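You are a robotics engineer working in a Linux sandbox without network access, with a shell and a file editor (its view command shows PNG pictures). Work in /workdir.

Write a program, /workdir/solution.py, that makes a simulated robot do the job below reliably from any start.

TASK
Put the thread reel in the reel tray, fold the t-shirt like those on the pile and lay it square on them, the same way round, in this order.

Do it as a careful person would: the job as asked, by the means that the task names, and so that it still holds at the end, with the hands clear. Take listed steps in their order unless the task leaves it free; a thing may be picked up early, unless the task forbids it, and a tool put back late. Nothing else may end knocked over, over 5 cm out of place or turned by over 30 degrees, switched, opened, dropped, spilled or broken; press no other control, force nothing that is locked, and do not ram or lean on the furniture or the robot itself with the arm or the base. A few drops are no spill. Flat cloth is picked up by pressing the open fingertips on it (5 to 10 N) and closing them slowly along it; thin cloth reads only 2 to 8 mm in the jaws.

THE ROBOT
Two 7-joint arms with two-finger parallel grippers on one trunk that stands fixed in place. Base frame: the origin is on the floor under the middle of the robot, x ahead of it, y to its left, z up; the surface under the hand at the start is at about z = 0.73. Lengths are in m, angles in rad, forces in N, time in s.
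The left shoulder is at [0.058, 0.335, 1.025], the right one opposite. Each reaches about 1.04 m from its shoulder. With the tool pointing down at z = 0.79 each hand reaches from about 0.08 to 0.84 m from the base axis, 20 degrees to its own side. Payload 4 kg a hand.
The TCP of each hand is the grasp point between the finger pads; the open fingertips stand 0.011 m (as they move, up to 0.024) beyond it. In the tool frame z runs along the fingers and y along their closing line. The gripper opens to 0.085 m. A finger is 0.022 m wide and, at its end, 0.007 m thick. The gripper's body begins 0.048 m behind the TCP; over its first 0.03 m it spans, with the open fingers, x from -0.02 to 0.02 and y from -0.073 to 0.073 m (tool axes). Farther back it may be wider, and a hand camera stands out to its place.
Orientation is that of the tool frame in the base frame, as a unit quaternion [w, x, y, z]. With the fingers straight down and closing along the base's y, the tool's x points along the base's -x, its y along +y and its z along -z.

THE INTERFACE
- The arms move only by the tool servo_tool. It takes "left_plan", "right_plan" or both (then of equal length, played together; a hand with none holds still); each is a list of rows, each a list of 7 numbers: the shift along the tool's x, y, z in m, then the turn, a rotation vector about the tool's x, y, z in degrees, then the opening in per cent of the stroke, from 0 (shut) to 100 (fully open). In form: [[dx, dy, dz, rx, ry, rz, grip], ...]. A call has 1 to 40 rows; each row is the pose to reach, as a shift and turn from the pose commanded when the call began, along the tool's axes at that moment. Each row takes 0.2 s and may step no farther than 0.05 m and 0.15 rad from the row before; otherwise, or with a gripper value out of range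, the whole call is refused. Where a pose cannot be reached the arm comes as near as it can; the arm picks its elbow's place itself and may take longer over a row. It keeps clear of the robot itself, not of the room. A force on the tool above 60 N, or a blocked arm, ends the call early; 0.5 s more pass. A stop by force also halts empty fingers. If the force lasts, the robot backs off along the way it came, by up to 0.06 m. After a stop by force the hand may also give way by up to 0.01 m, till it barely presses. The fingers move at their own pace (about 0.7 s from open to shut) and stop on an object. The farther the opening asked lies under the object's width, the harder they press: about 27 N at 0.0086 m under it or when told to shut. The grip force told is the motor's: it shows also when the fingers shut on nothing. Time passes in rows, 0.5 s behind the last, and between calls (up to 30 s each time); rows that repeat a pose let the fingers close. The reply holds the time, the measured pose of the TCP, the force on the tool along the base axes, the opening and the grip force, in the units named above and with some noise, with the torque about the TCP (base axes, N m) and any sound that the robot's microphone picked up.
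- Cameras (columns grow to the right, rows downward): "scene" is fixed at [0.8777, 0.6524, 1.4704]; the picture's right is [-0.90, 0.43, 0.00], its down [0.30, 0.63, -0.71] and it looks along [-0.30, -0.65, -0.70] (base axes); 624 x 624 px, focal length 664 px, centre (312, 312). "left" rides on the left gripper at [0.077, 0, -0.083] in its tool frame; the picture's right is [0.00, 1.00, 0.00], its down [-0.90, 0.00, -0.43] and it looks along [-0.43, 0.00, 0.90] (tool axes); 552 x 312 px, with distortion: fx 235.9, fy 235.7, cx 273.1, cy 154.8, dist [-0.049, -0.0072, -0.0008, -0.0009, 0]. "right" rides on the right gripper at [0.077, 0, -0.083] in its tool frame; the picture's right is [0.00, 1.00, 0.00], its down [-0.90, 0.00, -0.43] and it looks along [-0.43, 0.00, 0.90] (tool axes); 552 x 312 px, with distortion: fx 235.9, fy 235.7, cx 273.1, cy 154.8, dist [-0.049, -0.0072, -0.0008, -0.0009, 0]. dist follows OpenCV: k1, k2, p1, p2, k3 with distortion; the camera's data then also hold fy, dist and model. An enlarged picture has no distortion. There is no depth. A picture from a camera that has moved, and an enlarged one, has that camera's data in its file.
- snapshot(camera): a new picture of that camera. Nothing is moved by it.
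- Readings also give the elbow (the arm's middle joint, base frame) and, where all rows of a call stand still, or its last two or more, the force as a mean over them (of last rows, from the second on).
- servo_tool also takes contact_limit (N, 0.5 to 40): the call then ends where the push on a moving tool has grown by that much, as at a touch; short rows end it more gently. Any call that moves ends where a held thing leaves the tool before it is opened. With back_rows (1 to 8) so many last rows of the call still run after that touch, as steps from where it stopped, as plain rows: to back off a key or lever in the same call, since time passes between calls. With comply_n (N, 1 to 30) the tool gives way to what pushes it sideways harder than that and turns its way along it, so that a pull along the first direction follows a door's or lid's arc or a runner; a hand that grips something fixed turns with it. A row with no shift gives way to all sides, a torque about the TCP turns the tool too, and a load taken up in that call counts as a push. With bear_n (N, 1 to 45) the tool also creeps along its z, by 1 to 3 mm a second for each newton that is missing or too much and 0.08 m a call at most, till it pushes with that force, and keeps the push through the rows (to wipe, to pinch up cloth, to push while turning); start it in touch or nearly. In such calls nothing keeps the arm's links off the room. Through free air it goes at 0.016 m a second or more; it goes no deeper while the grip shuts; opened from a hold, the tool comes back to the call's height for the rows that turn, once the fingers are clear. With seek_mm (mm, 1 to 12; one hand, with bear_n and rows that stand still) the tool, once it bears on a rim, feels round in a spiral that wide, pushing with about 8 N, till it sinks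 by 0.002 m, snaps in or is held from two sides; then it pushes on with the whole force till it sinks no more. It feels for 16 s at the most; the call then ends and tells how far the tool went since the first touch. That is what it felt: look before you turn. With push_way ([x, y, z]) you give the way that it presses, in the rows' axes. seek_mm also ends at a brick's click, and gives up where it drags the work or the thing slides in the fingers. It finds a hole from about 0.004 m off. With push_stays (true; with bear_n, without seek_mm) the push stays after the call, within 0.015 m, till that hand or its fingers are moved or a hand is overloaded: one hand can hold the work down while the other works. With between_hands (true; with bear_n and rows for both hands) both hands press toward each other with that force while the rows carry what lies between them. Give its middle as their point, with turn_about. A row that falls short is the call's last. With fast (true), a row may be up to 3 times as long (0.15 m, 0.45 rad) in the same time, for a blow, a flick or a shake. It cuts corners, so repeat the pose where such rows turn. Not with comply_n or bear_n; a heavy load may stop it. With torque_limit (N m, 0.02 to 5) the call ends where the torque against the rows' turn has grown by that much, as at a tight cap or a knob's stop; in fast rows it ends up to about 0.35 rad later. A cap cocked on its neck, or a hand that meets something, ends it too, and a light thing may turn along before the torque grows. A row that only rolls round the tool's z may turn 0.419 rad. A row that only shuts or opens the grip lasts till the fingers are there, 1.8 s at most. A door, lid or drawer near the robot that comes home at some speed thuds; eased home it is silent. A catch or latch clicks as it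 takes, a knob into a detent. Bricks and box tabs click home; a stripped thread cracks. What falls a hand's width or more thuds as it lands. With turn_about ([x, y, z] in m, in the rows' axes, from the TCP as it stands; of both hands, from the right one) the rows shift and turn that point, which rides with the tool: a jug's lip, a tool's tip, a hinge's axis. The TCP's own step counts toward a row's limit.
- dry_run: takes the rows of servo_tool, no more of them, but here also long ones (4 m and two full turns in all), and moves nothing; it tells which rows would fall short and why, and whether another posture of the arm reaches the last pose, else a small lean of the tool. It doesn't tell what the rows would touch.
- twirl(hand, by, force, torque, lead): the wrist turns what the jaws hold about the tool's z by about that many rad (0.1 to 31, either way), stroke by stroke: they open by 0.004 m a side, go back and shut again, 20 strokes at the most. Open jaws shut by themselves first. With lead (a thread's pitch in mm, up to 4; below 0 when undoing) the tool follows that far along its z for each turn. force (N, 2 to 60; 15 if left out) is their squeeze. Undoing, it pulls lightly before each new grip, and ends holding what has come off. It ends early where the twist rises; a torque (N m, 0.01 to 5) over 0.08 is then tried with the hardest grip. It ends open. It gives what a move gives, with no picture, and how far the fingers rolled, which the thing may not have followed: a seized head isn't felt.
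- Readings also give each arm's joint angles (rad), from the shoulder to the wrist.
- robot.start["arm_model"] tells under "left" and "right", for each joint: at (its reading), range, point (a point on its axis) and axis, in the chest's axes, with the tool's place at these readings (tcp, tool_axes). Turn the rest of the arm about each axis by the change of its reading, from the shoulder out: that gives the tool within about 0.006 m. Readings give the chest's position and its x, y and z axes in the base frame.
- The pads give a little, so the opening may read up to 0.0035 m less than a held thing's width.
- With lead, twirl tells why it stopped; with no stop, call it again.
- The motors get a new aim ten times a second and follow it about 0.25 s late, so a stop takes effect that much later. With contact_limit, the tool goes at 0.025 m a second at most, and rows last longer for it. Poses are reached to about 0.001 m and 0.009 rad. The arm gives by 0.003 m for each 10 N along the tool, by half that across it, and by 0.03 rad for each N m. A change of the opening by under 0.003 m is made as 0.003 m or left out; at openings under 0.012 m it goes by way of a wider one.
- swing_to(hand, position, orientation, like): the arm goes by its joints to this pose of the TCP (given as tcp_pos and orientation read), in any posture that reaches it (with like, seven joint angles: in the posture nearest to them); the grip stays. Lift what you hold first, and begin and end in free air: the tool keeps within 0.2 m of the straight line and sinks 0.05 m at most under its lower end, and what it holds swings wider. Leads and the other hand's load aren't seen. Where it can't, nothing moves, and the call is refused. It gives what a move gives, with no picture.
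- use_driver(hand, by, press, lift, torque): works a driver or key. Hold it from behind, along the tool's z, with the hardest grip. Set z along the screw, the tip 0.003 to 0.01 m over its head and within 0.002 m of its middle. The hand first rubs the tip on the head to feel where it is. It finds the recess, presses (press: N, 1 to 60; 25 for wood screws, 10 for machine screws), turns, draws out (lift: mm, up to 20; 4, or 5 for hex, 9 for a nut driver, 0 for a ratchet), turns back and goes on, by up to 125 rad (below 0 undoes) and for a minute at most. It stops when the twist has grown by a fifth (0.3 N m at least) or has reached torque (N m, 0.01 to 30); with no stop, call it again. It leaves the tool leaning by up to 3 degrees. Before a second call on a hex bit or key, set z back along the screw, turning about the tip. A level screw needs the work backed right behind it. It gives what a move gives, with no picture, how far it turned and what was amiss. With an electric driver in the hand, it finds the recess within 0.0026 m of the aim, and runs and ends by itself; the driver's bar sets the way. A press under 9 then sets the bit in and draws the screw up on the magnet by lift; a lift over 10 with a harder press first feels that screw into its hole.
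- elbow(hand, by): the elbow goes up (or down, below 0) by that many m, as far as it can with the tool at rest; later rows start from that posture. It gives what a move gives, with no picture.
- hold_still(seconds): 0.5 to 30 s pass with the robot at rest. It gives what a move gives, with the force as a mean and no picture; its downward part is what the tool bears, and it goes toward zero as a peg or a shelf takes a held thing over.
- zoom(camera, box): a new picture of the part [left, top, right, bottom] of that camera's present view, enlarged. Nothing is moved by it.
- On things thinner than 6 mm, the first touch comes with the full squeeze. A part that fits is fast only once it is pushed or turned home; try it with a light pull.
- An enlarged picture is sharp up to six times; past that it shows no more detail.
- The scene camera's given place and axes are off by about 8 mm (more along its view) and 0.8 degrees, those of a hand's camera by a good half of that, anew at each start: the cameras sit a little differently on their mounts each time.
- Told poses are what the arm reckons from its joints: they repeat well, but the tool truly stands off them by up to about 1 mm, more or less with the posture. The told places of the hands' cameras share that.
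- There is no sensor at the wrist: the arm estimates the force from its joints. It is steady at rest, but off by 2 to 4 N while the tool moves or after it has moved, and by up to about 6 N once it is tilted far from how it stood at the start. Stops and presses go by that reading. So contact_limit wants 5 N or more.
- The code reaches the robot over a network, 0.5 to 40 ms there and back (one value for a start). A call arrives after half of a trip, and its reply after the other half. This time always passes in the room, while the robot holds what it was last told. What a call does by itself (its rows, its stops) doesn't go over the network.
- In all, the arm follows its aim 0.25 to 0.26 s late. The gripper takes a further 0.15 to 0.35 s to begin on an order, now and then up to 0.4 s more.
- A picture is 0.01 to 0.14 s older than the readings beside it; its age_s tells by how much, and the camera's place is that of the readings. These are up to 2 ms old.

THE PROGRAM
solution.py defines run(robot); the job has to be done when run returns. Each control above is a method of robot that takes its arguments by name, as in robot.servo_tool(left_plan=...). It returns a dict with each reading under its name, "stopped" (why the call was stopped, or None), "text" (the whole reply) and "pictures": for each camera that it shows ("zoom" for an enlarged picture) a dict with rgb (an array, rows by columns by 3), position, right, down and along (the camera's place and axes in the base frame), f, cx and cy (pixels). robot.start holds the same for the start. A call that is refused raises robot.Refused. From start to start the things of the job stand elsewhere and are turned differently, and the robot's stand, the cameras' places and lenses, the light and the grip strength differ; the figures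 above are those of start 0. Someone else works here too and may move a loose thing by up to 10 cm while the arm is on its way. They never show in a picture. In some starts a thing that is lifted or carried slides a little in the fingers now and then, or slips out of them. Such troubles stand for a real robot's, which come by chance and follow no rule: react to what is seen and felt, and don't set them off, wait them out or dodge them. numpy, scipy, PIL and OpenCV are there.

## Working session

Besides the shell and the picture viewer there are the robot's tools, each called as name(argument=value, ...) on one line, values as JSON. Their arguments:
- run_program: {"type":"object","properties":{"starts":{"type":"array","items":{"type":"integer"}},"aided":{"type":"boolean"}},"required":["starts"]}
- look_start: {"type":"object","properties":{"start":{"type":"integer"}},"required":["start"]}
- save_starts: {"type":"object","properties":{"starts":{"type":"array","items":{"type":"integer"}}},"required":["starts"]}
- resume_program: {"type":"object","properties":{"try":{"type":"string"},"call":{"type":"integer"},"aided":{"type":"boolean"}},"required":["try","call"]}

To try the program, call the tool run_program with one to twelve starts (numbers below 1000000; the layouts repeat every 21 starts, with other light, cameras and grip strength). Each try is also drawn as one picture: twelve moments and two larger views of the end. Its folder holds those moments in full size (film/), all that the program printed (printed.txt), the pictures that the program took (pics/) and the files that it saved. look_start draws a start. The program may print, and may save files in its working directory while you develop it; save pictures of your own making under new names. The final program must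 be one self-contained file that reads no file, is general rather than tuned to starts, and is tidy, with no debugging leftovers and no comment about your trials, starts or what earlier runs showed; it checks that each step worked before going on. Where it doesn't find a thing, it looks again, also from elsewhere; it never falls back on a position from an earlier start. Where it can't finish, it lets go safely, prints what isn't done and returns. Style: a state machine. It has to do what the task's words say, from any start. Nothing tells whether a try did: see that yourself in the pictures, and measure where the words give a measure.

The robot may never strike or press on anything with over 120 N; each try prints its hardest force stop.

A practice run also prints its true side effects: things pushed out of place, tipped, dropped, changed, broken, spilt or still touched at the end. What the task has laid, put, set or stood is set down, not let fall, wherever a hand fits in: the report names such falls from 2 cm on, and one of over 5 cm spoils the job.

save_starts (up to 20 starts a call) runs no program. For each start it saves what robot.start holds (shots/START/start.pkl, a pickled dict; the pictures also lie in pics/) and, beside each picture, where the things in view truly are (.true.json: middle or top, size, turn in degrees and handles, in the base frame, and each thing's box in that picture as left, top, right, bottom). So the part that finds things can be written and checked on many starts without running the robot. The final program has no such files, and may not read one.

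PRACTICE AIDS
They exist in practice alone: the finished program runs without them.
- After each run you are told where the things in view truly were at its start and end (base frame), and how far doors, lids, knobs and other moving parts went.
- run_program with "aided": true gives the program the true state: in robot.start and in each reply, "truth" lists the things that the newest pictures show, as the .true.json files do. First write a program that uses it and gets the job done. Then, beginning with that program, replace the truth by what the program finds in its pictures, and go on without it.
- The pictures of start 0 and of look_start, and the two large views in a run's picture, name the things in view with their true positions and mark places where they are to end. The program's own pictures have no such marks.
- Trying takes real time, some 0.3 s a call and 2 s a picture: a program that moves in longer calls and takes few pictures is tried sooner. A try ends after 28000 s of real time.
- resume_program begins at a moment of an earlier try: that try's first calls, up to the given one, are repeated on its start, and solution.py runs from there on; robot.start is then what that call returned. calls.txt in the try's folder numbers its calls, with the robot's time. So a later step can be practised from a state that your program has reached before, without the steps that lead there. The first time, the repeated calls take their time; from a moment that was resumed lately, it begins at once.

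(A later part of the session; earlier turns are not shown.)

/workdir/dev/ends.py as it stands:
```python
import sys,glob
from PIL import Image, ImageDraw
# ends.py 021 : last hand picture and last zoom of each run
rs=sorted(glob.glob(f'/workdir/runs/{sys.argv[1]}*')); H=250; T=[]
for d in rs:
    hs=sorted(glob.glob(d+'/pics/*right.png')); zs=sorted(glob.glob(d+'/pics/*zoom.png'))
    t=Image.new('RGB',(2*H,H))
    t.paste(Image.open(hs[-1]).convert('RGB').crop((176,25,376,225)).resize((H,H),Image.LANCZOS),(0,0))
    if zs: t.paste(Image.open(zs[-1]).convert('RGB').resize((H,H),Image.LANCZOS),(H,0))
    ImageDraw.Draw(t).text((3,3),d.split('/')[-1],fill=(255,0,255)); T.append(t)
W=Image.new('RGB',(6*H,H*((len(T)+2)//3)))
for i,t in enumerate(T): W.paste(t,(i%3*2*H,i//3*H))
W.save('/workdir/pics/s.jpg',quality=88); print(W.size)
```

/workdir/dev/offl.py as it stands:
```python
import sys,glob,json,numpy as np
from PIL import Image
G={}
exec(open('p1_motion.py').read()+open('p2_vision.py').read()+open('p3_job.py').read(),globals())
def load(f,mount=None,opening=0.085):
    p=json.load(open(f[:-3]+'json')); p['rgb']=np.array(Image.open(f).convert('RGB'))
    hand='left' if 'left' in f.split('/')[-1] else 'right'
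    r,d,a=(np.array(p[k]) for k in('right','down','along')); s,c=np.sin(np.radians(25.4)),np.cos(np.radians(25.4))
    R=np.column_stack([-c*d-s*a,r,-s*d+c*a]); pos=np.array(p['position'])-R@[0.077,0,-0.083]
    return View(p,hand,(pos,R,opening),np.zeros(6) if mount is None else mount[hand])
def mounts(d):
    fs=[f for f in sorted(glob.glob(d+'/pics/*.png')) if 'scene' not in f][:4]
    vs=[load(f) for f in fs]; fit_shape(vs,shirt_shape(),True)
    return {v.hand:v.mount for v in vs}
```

View /workdir/pics/s.jpg

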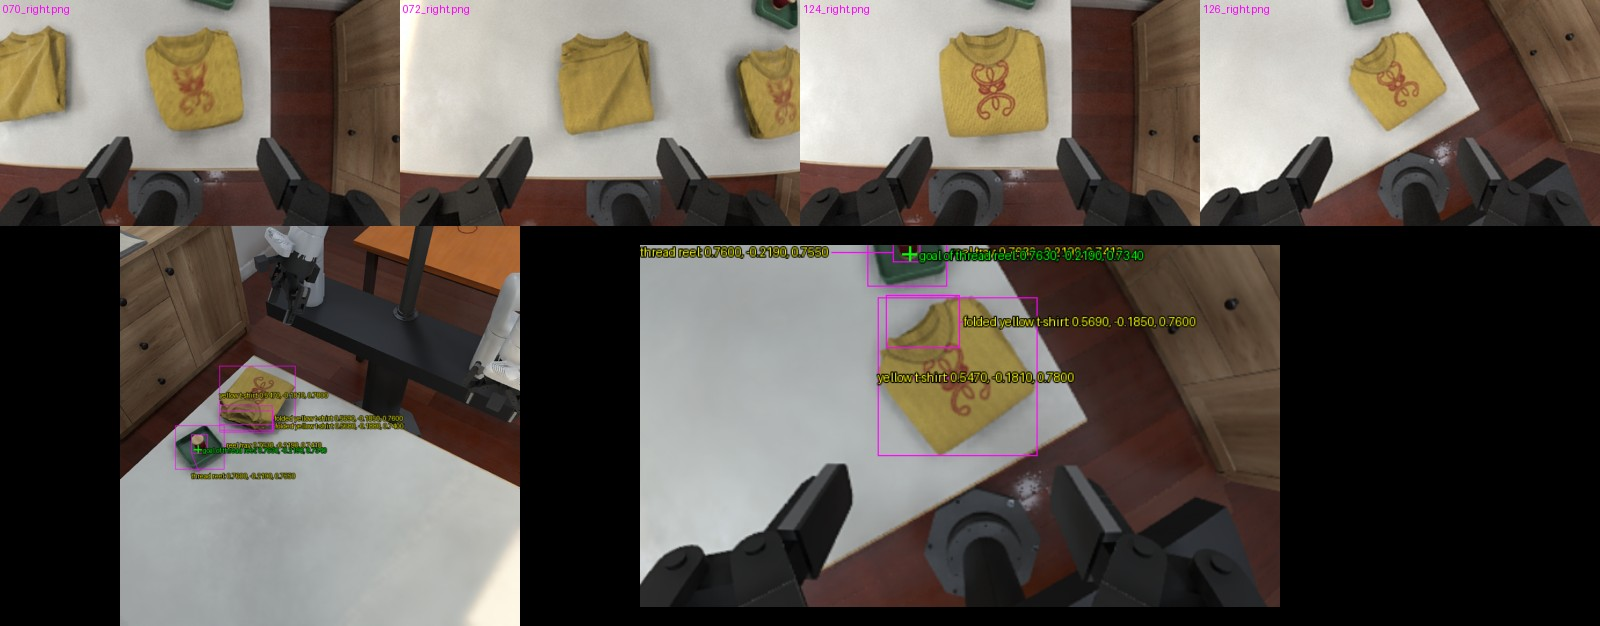

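```bash
cd /workdir; cmp solution.py dev/solution_055.py && echo same; wc -l solution.py; grep -n "open(\|truth\|imwrite\|\.save\|pickle" solution.py; ls | tail -20
```

```text
same
1127 solution.py
__pycache__
dev
pics
runs
shots
solution.py
start0
```

run_program(starts=[36684,77593,118502])

```text
start 36684: the program ran to its end; ended at 203 s after 79 calls; force stops 0; side effects: none; picture: runs/057_start36684/film.png
truly, at the start (base frame, m): thread reel middle [0.514, 0.198, 0.751], turned -167.0 degrees; reel tray top [0.761, -0.265, 0.734], turned -76.0 degrees; yellow t-shirt middle [0.559, 0.017, 0.732], its own corners (two of the hem, then the upper outer ends) [[0.387, -0.13, 0.732], [0.367, 0.138, 0.735], [0.631, 0.232, 0.733], [0.661, -0.185, 0.733]], the middle of its top edge [0.719, 0.029, 0.732], 100% lying open; folded yellow t-shirt middle [0.544, -0.329, 0.76], turned -105.0 degrees; folded yellow t-shirt middle [0.538, -0.344, 0.74], turned -107.0 degrees; reel tray middle [0.761, -0.265, 0.741], turned -76.0 degrees
truly, at the end (base frame, m): thread reel middle [0.757, -0.266, 0.755], turned 152.0 degrees; reel tray top [0.761, -0.265, 0.734], turned -76.0 degrees; yellow t-shirt middle [0.541, -0.33, 0.781], its own corners (two of the hem, then the upper outer ends) [[0.632, -0.331, 0.78], [0.622, -0.364, 0.784], [0.568, -0.3, 0.78], [0.538, -0.359, 0.783]], the middle of its top edge [0.614, -0.35, 0.776], 29% lying open; folded yellow t-shirt middle [0.544, -0.329, 0.76], turned -105.0 degrees; folded yellow t-shirt middle [0.538, -0.344, 0.74], turned -107.0 degrees; reel tray middle [0.761, -0.265, 0.741], turned -76.0 degrees

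start 77593: the program ran to its end; ended at 203 s after 84 calls; force stops 0; side effects: none; picture: runs/057_start77593/film.png
truly, at the start (base frame, m): thread reel middle [0.543, 0.332, 0.751], turned 78.0 degrees; reel tray top [0.672, -0.291, 0.734], turned -55.0 degrees; yellow t-shirt middle [0.56, 0.075, 0.732], its own corners (two of the hem, then the upper outer ends) [[0.389, -0.074, 0.732], [0.367, 0.194, 0.735], [0.63, 0.291, 0.733], [0.664, -0.126, 0.733]], the middle of its top edge [0.72, 0.088, 0.732], 100% lying open; folded yellow t-shirt middle [0.439, -0.241, 0.76], turned -85.0 degrees; folded yellow t-shirt middle [0.439, -0.248, 0.74], turned -88.0 degrees; reel tray middle [0.672, -0.291, 0.741], turned -55.0 degrees
truly, at the end (base frame, m): thread reel middle [0.674, -0.292, 0.755], turned 28.0 degrees; reel tray top [0.672, -0.291, 0.734], turned -55.0 degrees; yellow t-shirt middle [0.426, -0.241, 0.781], its own corners (two of the hem, then the upper outer ends) [[0.499, -0.212, 0.78], [0.507, -0.251, 0.784], [0.442, -0.201, 0.779], [0.435, -0.269, 0.784]], the middle of its top edge [0.508, -0.241, 0.78], 29% lying open; folded yellow t-shirt middle [0.439, -0.241, 0.76], turned -85.0 degrees; folded yellow t-shirt middle [0.439, -0.248, 0.74], turned -88.0 degrees; reel tray middle [0.672, -0.291, 0.741], turned -55.0 degrees

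start 118502: the program ran to its end; ended at 203 s after 86 calls; force stops 0; side effects: none; picture: runs/057_start118502/film.png
truly, at the start (base frame, m): thread reel middle [0.534, 0.456, 0.751], turned 99.0 degrees; reel tray top [0.695, -0.164, 0.734], turned -78.0 degrees; yellow t-shirt middle [0.521, 0.137, 0.732], its own corners (two of the hem, then the upper outer ends) [[0.328, 0.018, 0.732], [0.351, 0.286, 0.735], [0.626, 0.337, 0.733], [0.59, -0.079, 0.733]], the middle of its top edge [0.681, 0.123, 0.732], 100% lying open; folded yellow t-shirt middle [0.444, -0.233, 0.76], turned -80.0 degrees; folded yellow t-shirt middle [0.444, -0.236, 0.74], turned -83.0 degrees; reel tray middle [0.695, -0.164, 0.741], turned -78.0 degrees
truly, at the end (base frame, m): thread reel middle [0.694, -0.162, 0.755], turned 47.0 degrees; reel tray top [0.695, -0.164, 0.734], turned -78.0 degrees; yellow t-shirt middle [0.436, -0.234, 0.78], its own corners (two of the hem, then the upper outer ends) [[0.509, -0.185, 0.78], [0.513, -0.237, 0.779], [0.452, -0.194, 0.78], [0.462, -0.261, 0.784]], the middle of its top edge [0.518, -0.214, 0.778], 28% lying open; folded yellow t-shirt middle [0.444, -0.233, 0.76], turned -80.0 degrees; folded yellow t-shirt middle [0.444, -0.236, 0.74], turned -83.0 degrees; reel tray middle [0.695, -0.164, 0.741], turned -78.0 degrees
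```

View /workdir/runs/057_start36684/film.png

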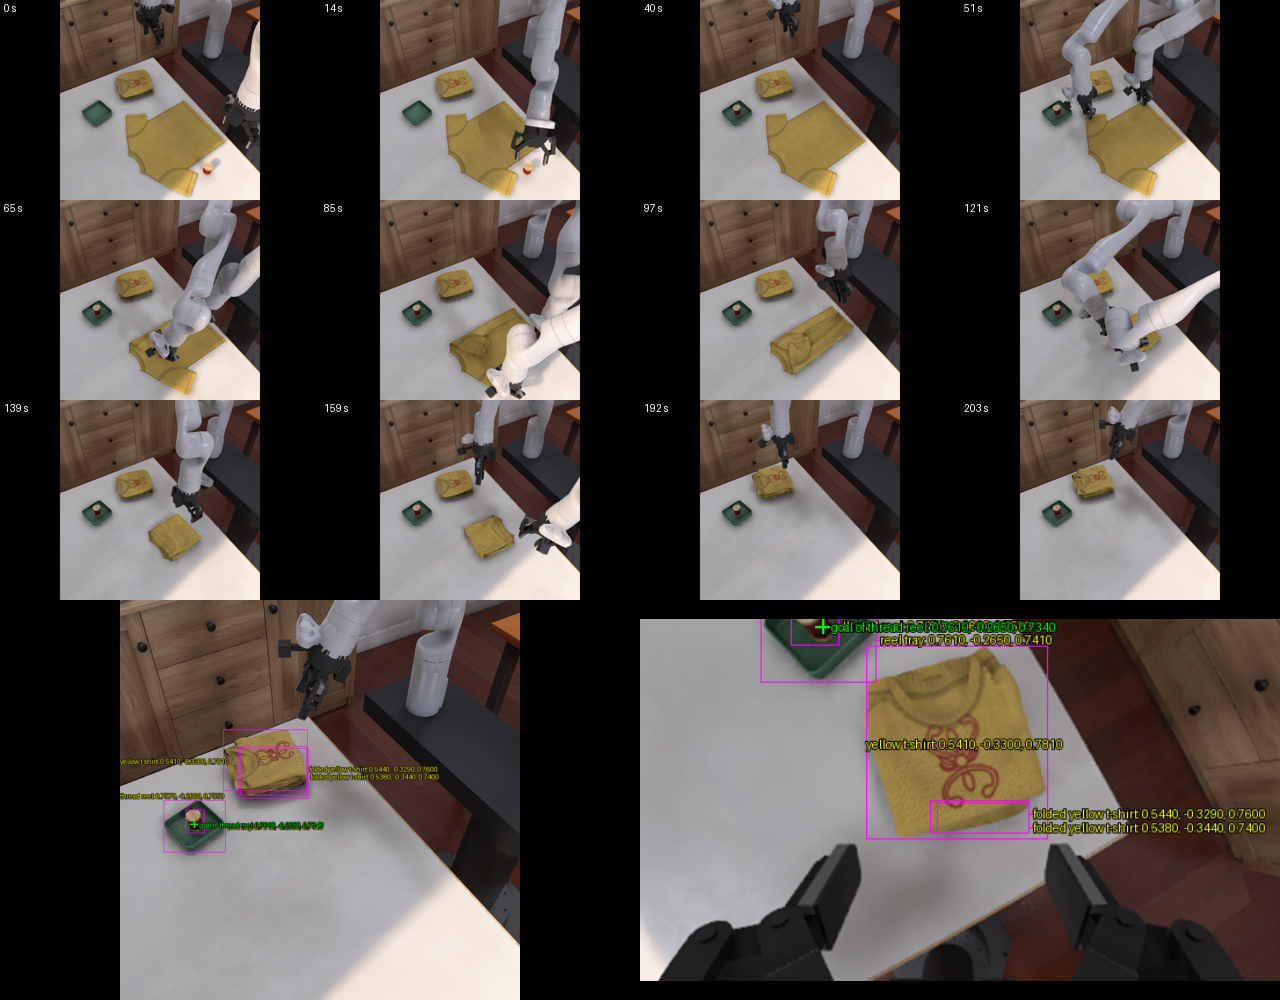

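View /workdir/runs/057_start77593/film.png

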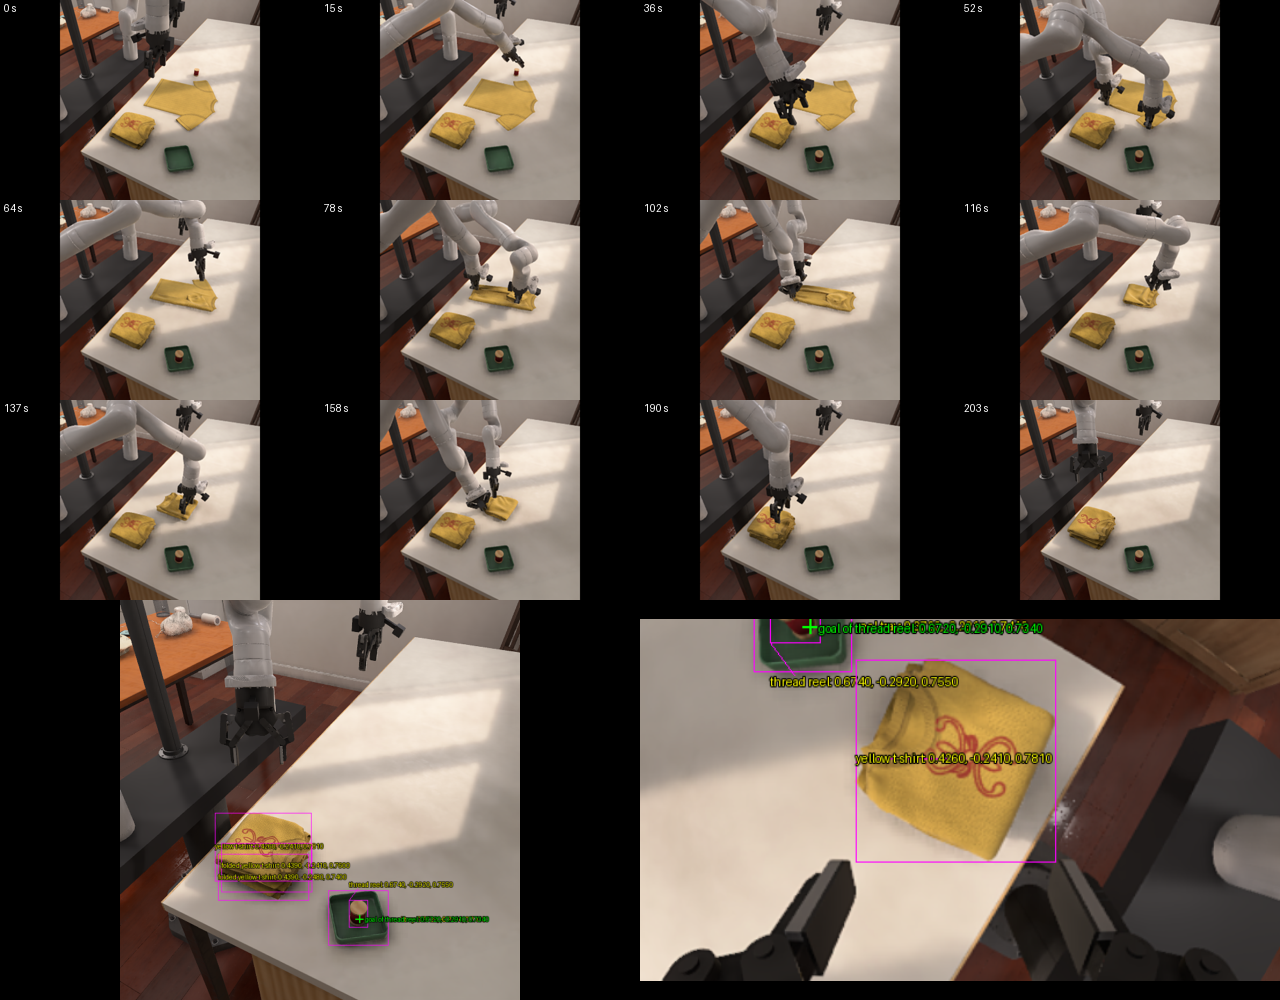

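View /workdir/runs/057_start118502/film.png

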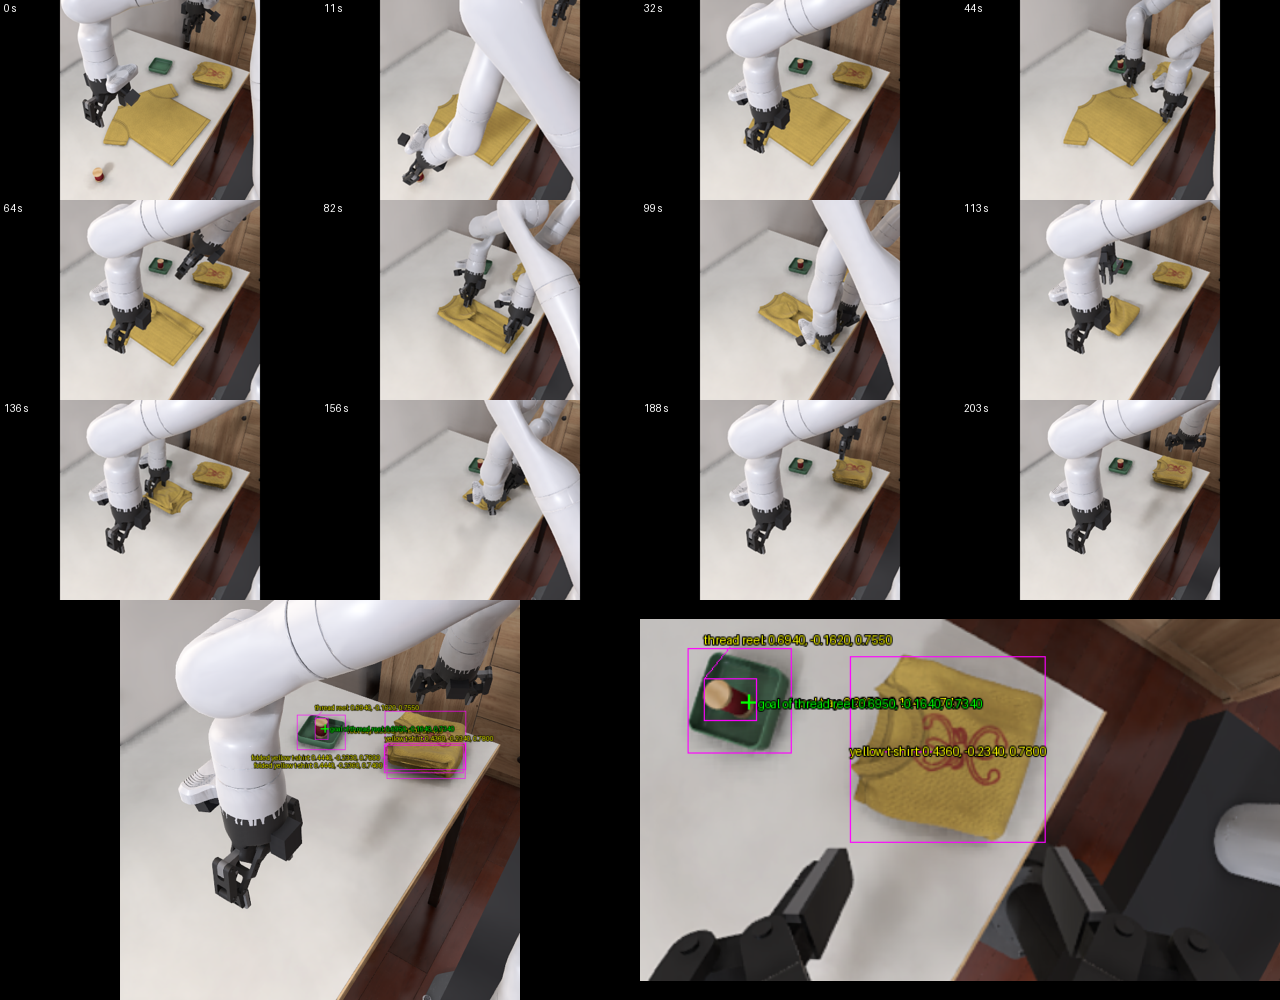

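```bash
cd /workdir; for d in runs/057_*; do echo == $d; cat $d/printed.txt; done; cd dev; python3 t6.py 057; python3 ends.py 057
```

```text
== runs/057_start118502
== runs/057_start36684
== runs/057_start77593
057_start118502  pile [-13.   7.] -12 top [-11.  -1.] -11 near -82 far 83 share 0.104 
057_start36684   pile [-12.   7.] -11 top [-13.  -4.] -12 near -79 far 93 share 0.102 
057_start77593   pile [-13.   7.] -11 top [-17.  -3.] -17 near -84 far 80 share 0.104 
(1500, 250)
```

```bash
cd /workdir/dev; cat t6.py; python3 t6.py 056; python3 t6.py 055; ls /workdir/runs | tail -30
```

```text
exec(open('offl.py').read())
import re
from multiprocessing import Pool
def red(blob,h):
    inside = cv2.fillPoly(np.zeros(blob.view.clear.shape, np.uint8), [blob.pixels.round().astype(np.int32)], 1)>0
    v=blob.view; r=inside&(v.redness>np.median(v.redness[inside])+0.15)
    return v.places(np.argwhere(r)[:,::-1],h)
def one(d):
  try:
    m=mounts(d); fs=sorted(glob.glob(d+'/pics/*right.png'))
    top=find_pile(load(fs[-1],m),STACK_HEIGHT)
    for f in fs[-3::-1]:
        b=find_pile(load(f,m))
        if b and b.whole and print_share(b)>0.03: break
    pile=fit_box(b); a=pile.frame.local(red(b,0.04))*1000; t=pile.frame.local(red(top,0.064))*1000
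    e=pile.frame.local(top.edge())*1000; J=''
    try: J=[l for l in open(d+'/log.txt') if 'JUDGE' in l][-1]; J=re.search(r'mid.*?neck \[.*?\]',J).group(0)
    except: pass
    near=np.median(e[(e[:,0]<-50)&(abs(e[:,1])<50),0]); far=np.median(e[(e[:,0]>50)&(abs(e[:,1])<60),0])
    return f"{d.split('/')[-1]:16} pile {a.mean(0).round()} {np.median(a[:,0]):.0f} top {t.mean(0).round()} {np.median(t[:,0]):.0f} near {near:.0f} far {far:.0f} share {print_share(top):.3f} {J}"
  except Exception as x: return d+' '+repr(x)
with Pool(4) as p:
    for l in p.map(one,sorted(sum((glob.glob(f'/workdir/runs/{k}*') for k in sys.argv[1:]),[]))): print(l)
056_start118490  pile [-14.   7.] -12 top [-9. -1.] -8 near -78 far 85 share 0.103 
056_start36672   pile [-13.   7.] -11 top [-14.  -1.] -13 near -79 far 93 share 0.102 
056_start77581   pile [-14.   2.] -13 top [-13.   5.] -12 near -84 far 81 share 0.101 
056_start791208  pile [-13.   6.] -11 top [-12.  -2.] -11 near -80 far 88 share 0.100 
056_start832117  pile [-13.   6.] -12 top [-18.   4.] -18 near -86 far 75 share 0.108 
056_start873026  pile [-13.   7.] -12 top [-12.   3.] -11 near -81 far 83 share 0.105 
056_start913935  pile [-13.   7.] -12 top [-19.  -4.] -18 near -79 far 90 share 0.105 
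056_start954844  pile [-12.   7.] -11 top [-17.  -1.] -16 near -84 far 78 share 0.102 
056_start995753  pile [-13.   6.] -11 top [-18.   6.] -17 near -89 far 76 share 0.107 
055_start300300  pile [-12.   6.] -11 top [-20.  -1.] -20 near -80 far 84 share 0.103 
055_start341209  pile [-13.   7.] -11 top [-7.  2.] -6 near -78 far 94 share 0.101 
055_start382118  pile [-14.   7.] -12 top [-10.   6.] -10 near -77 far 84 share 0.105 
055_start423027  pile [-14.   6.] -12 top [-21.  -0.] -20 near -79 far 90 share 0.107 
055_start463936  pile [-13.   7.] -12 top [-18.   2.] -17 near -84 far 78 share 0.105 
055_start504845  pile [-13.   7.] -11 top [-10.  -2.] -9 near -82 far 83 share 0.102 
055_start545754  pile [-14.   7.] -12 top [-9.  2.] -8 near -78 far 85 share 0.101 
055_start586663  pile [-13.   6.] -11 top [-13.   1.] -12 near -80 far 91 share 0.101 
055_start627572  pile [-13.   7.] -12 top [-10.   5.] -9 near -78 far 83 share 0.109 
055_start668481  pile [-14.   6.] -12 top [-15.   4.] -14 near -81 far 78 share 0.106 
055_start709390  pile [-13.   7.] -11 top [-15.  -0.] -14 near -85 far 78 share 0.105 
055_start750299  pile [-13.   7.] -12 top [-14.  -2.] -14 near -81 far 80 share 0.106 
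049_start200073
050_start200078
051_start200073
052_start200073
053_start200073
054_start200078
055_start300300
055_start341209
055_start382118
055_start423027
055_start463936
055_start504845
055_start545754
055_start586663
055_start627572
055_start668481
055_start709390
055_start750299
056_start118490
056_start36672
056_start77581
056_start791208
056_start832117
056_start873026
056_start913935
056_start954844
056_start995753
057_start118502
057_start36684
057_start77593
```

View /workdir/pics/s.jpg

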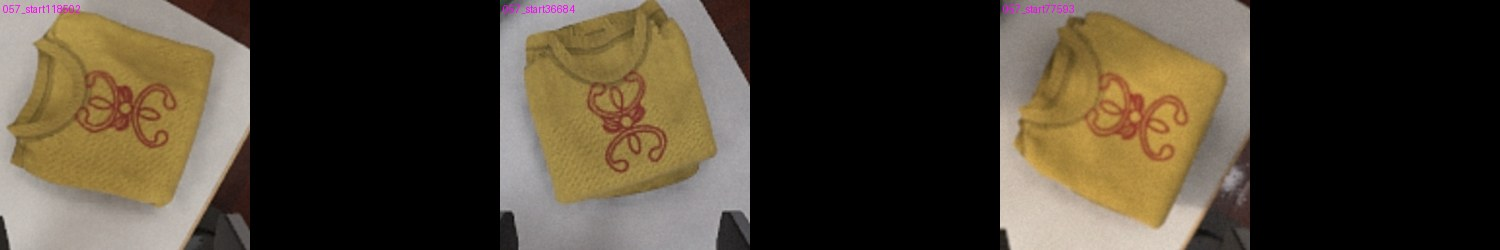

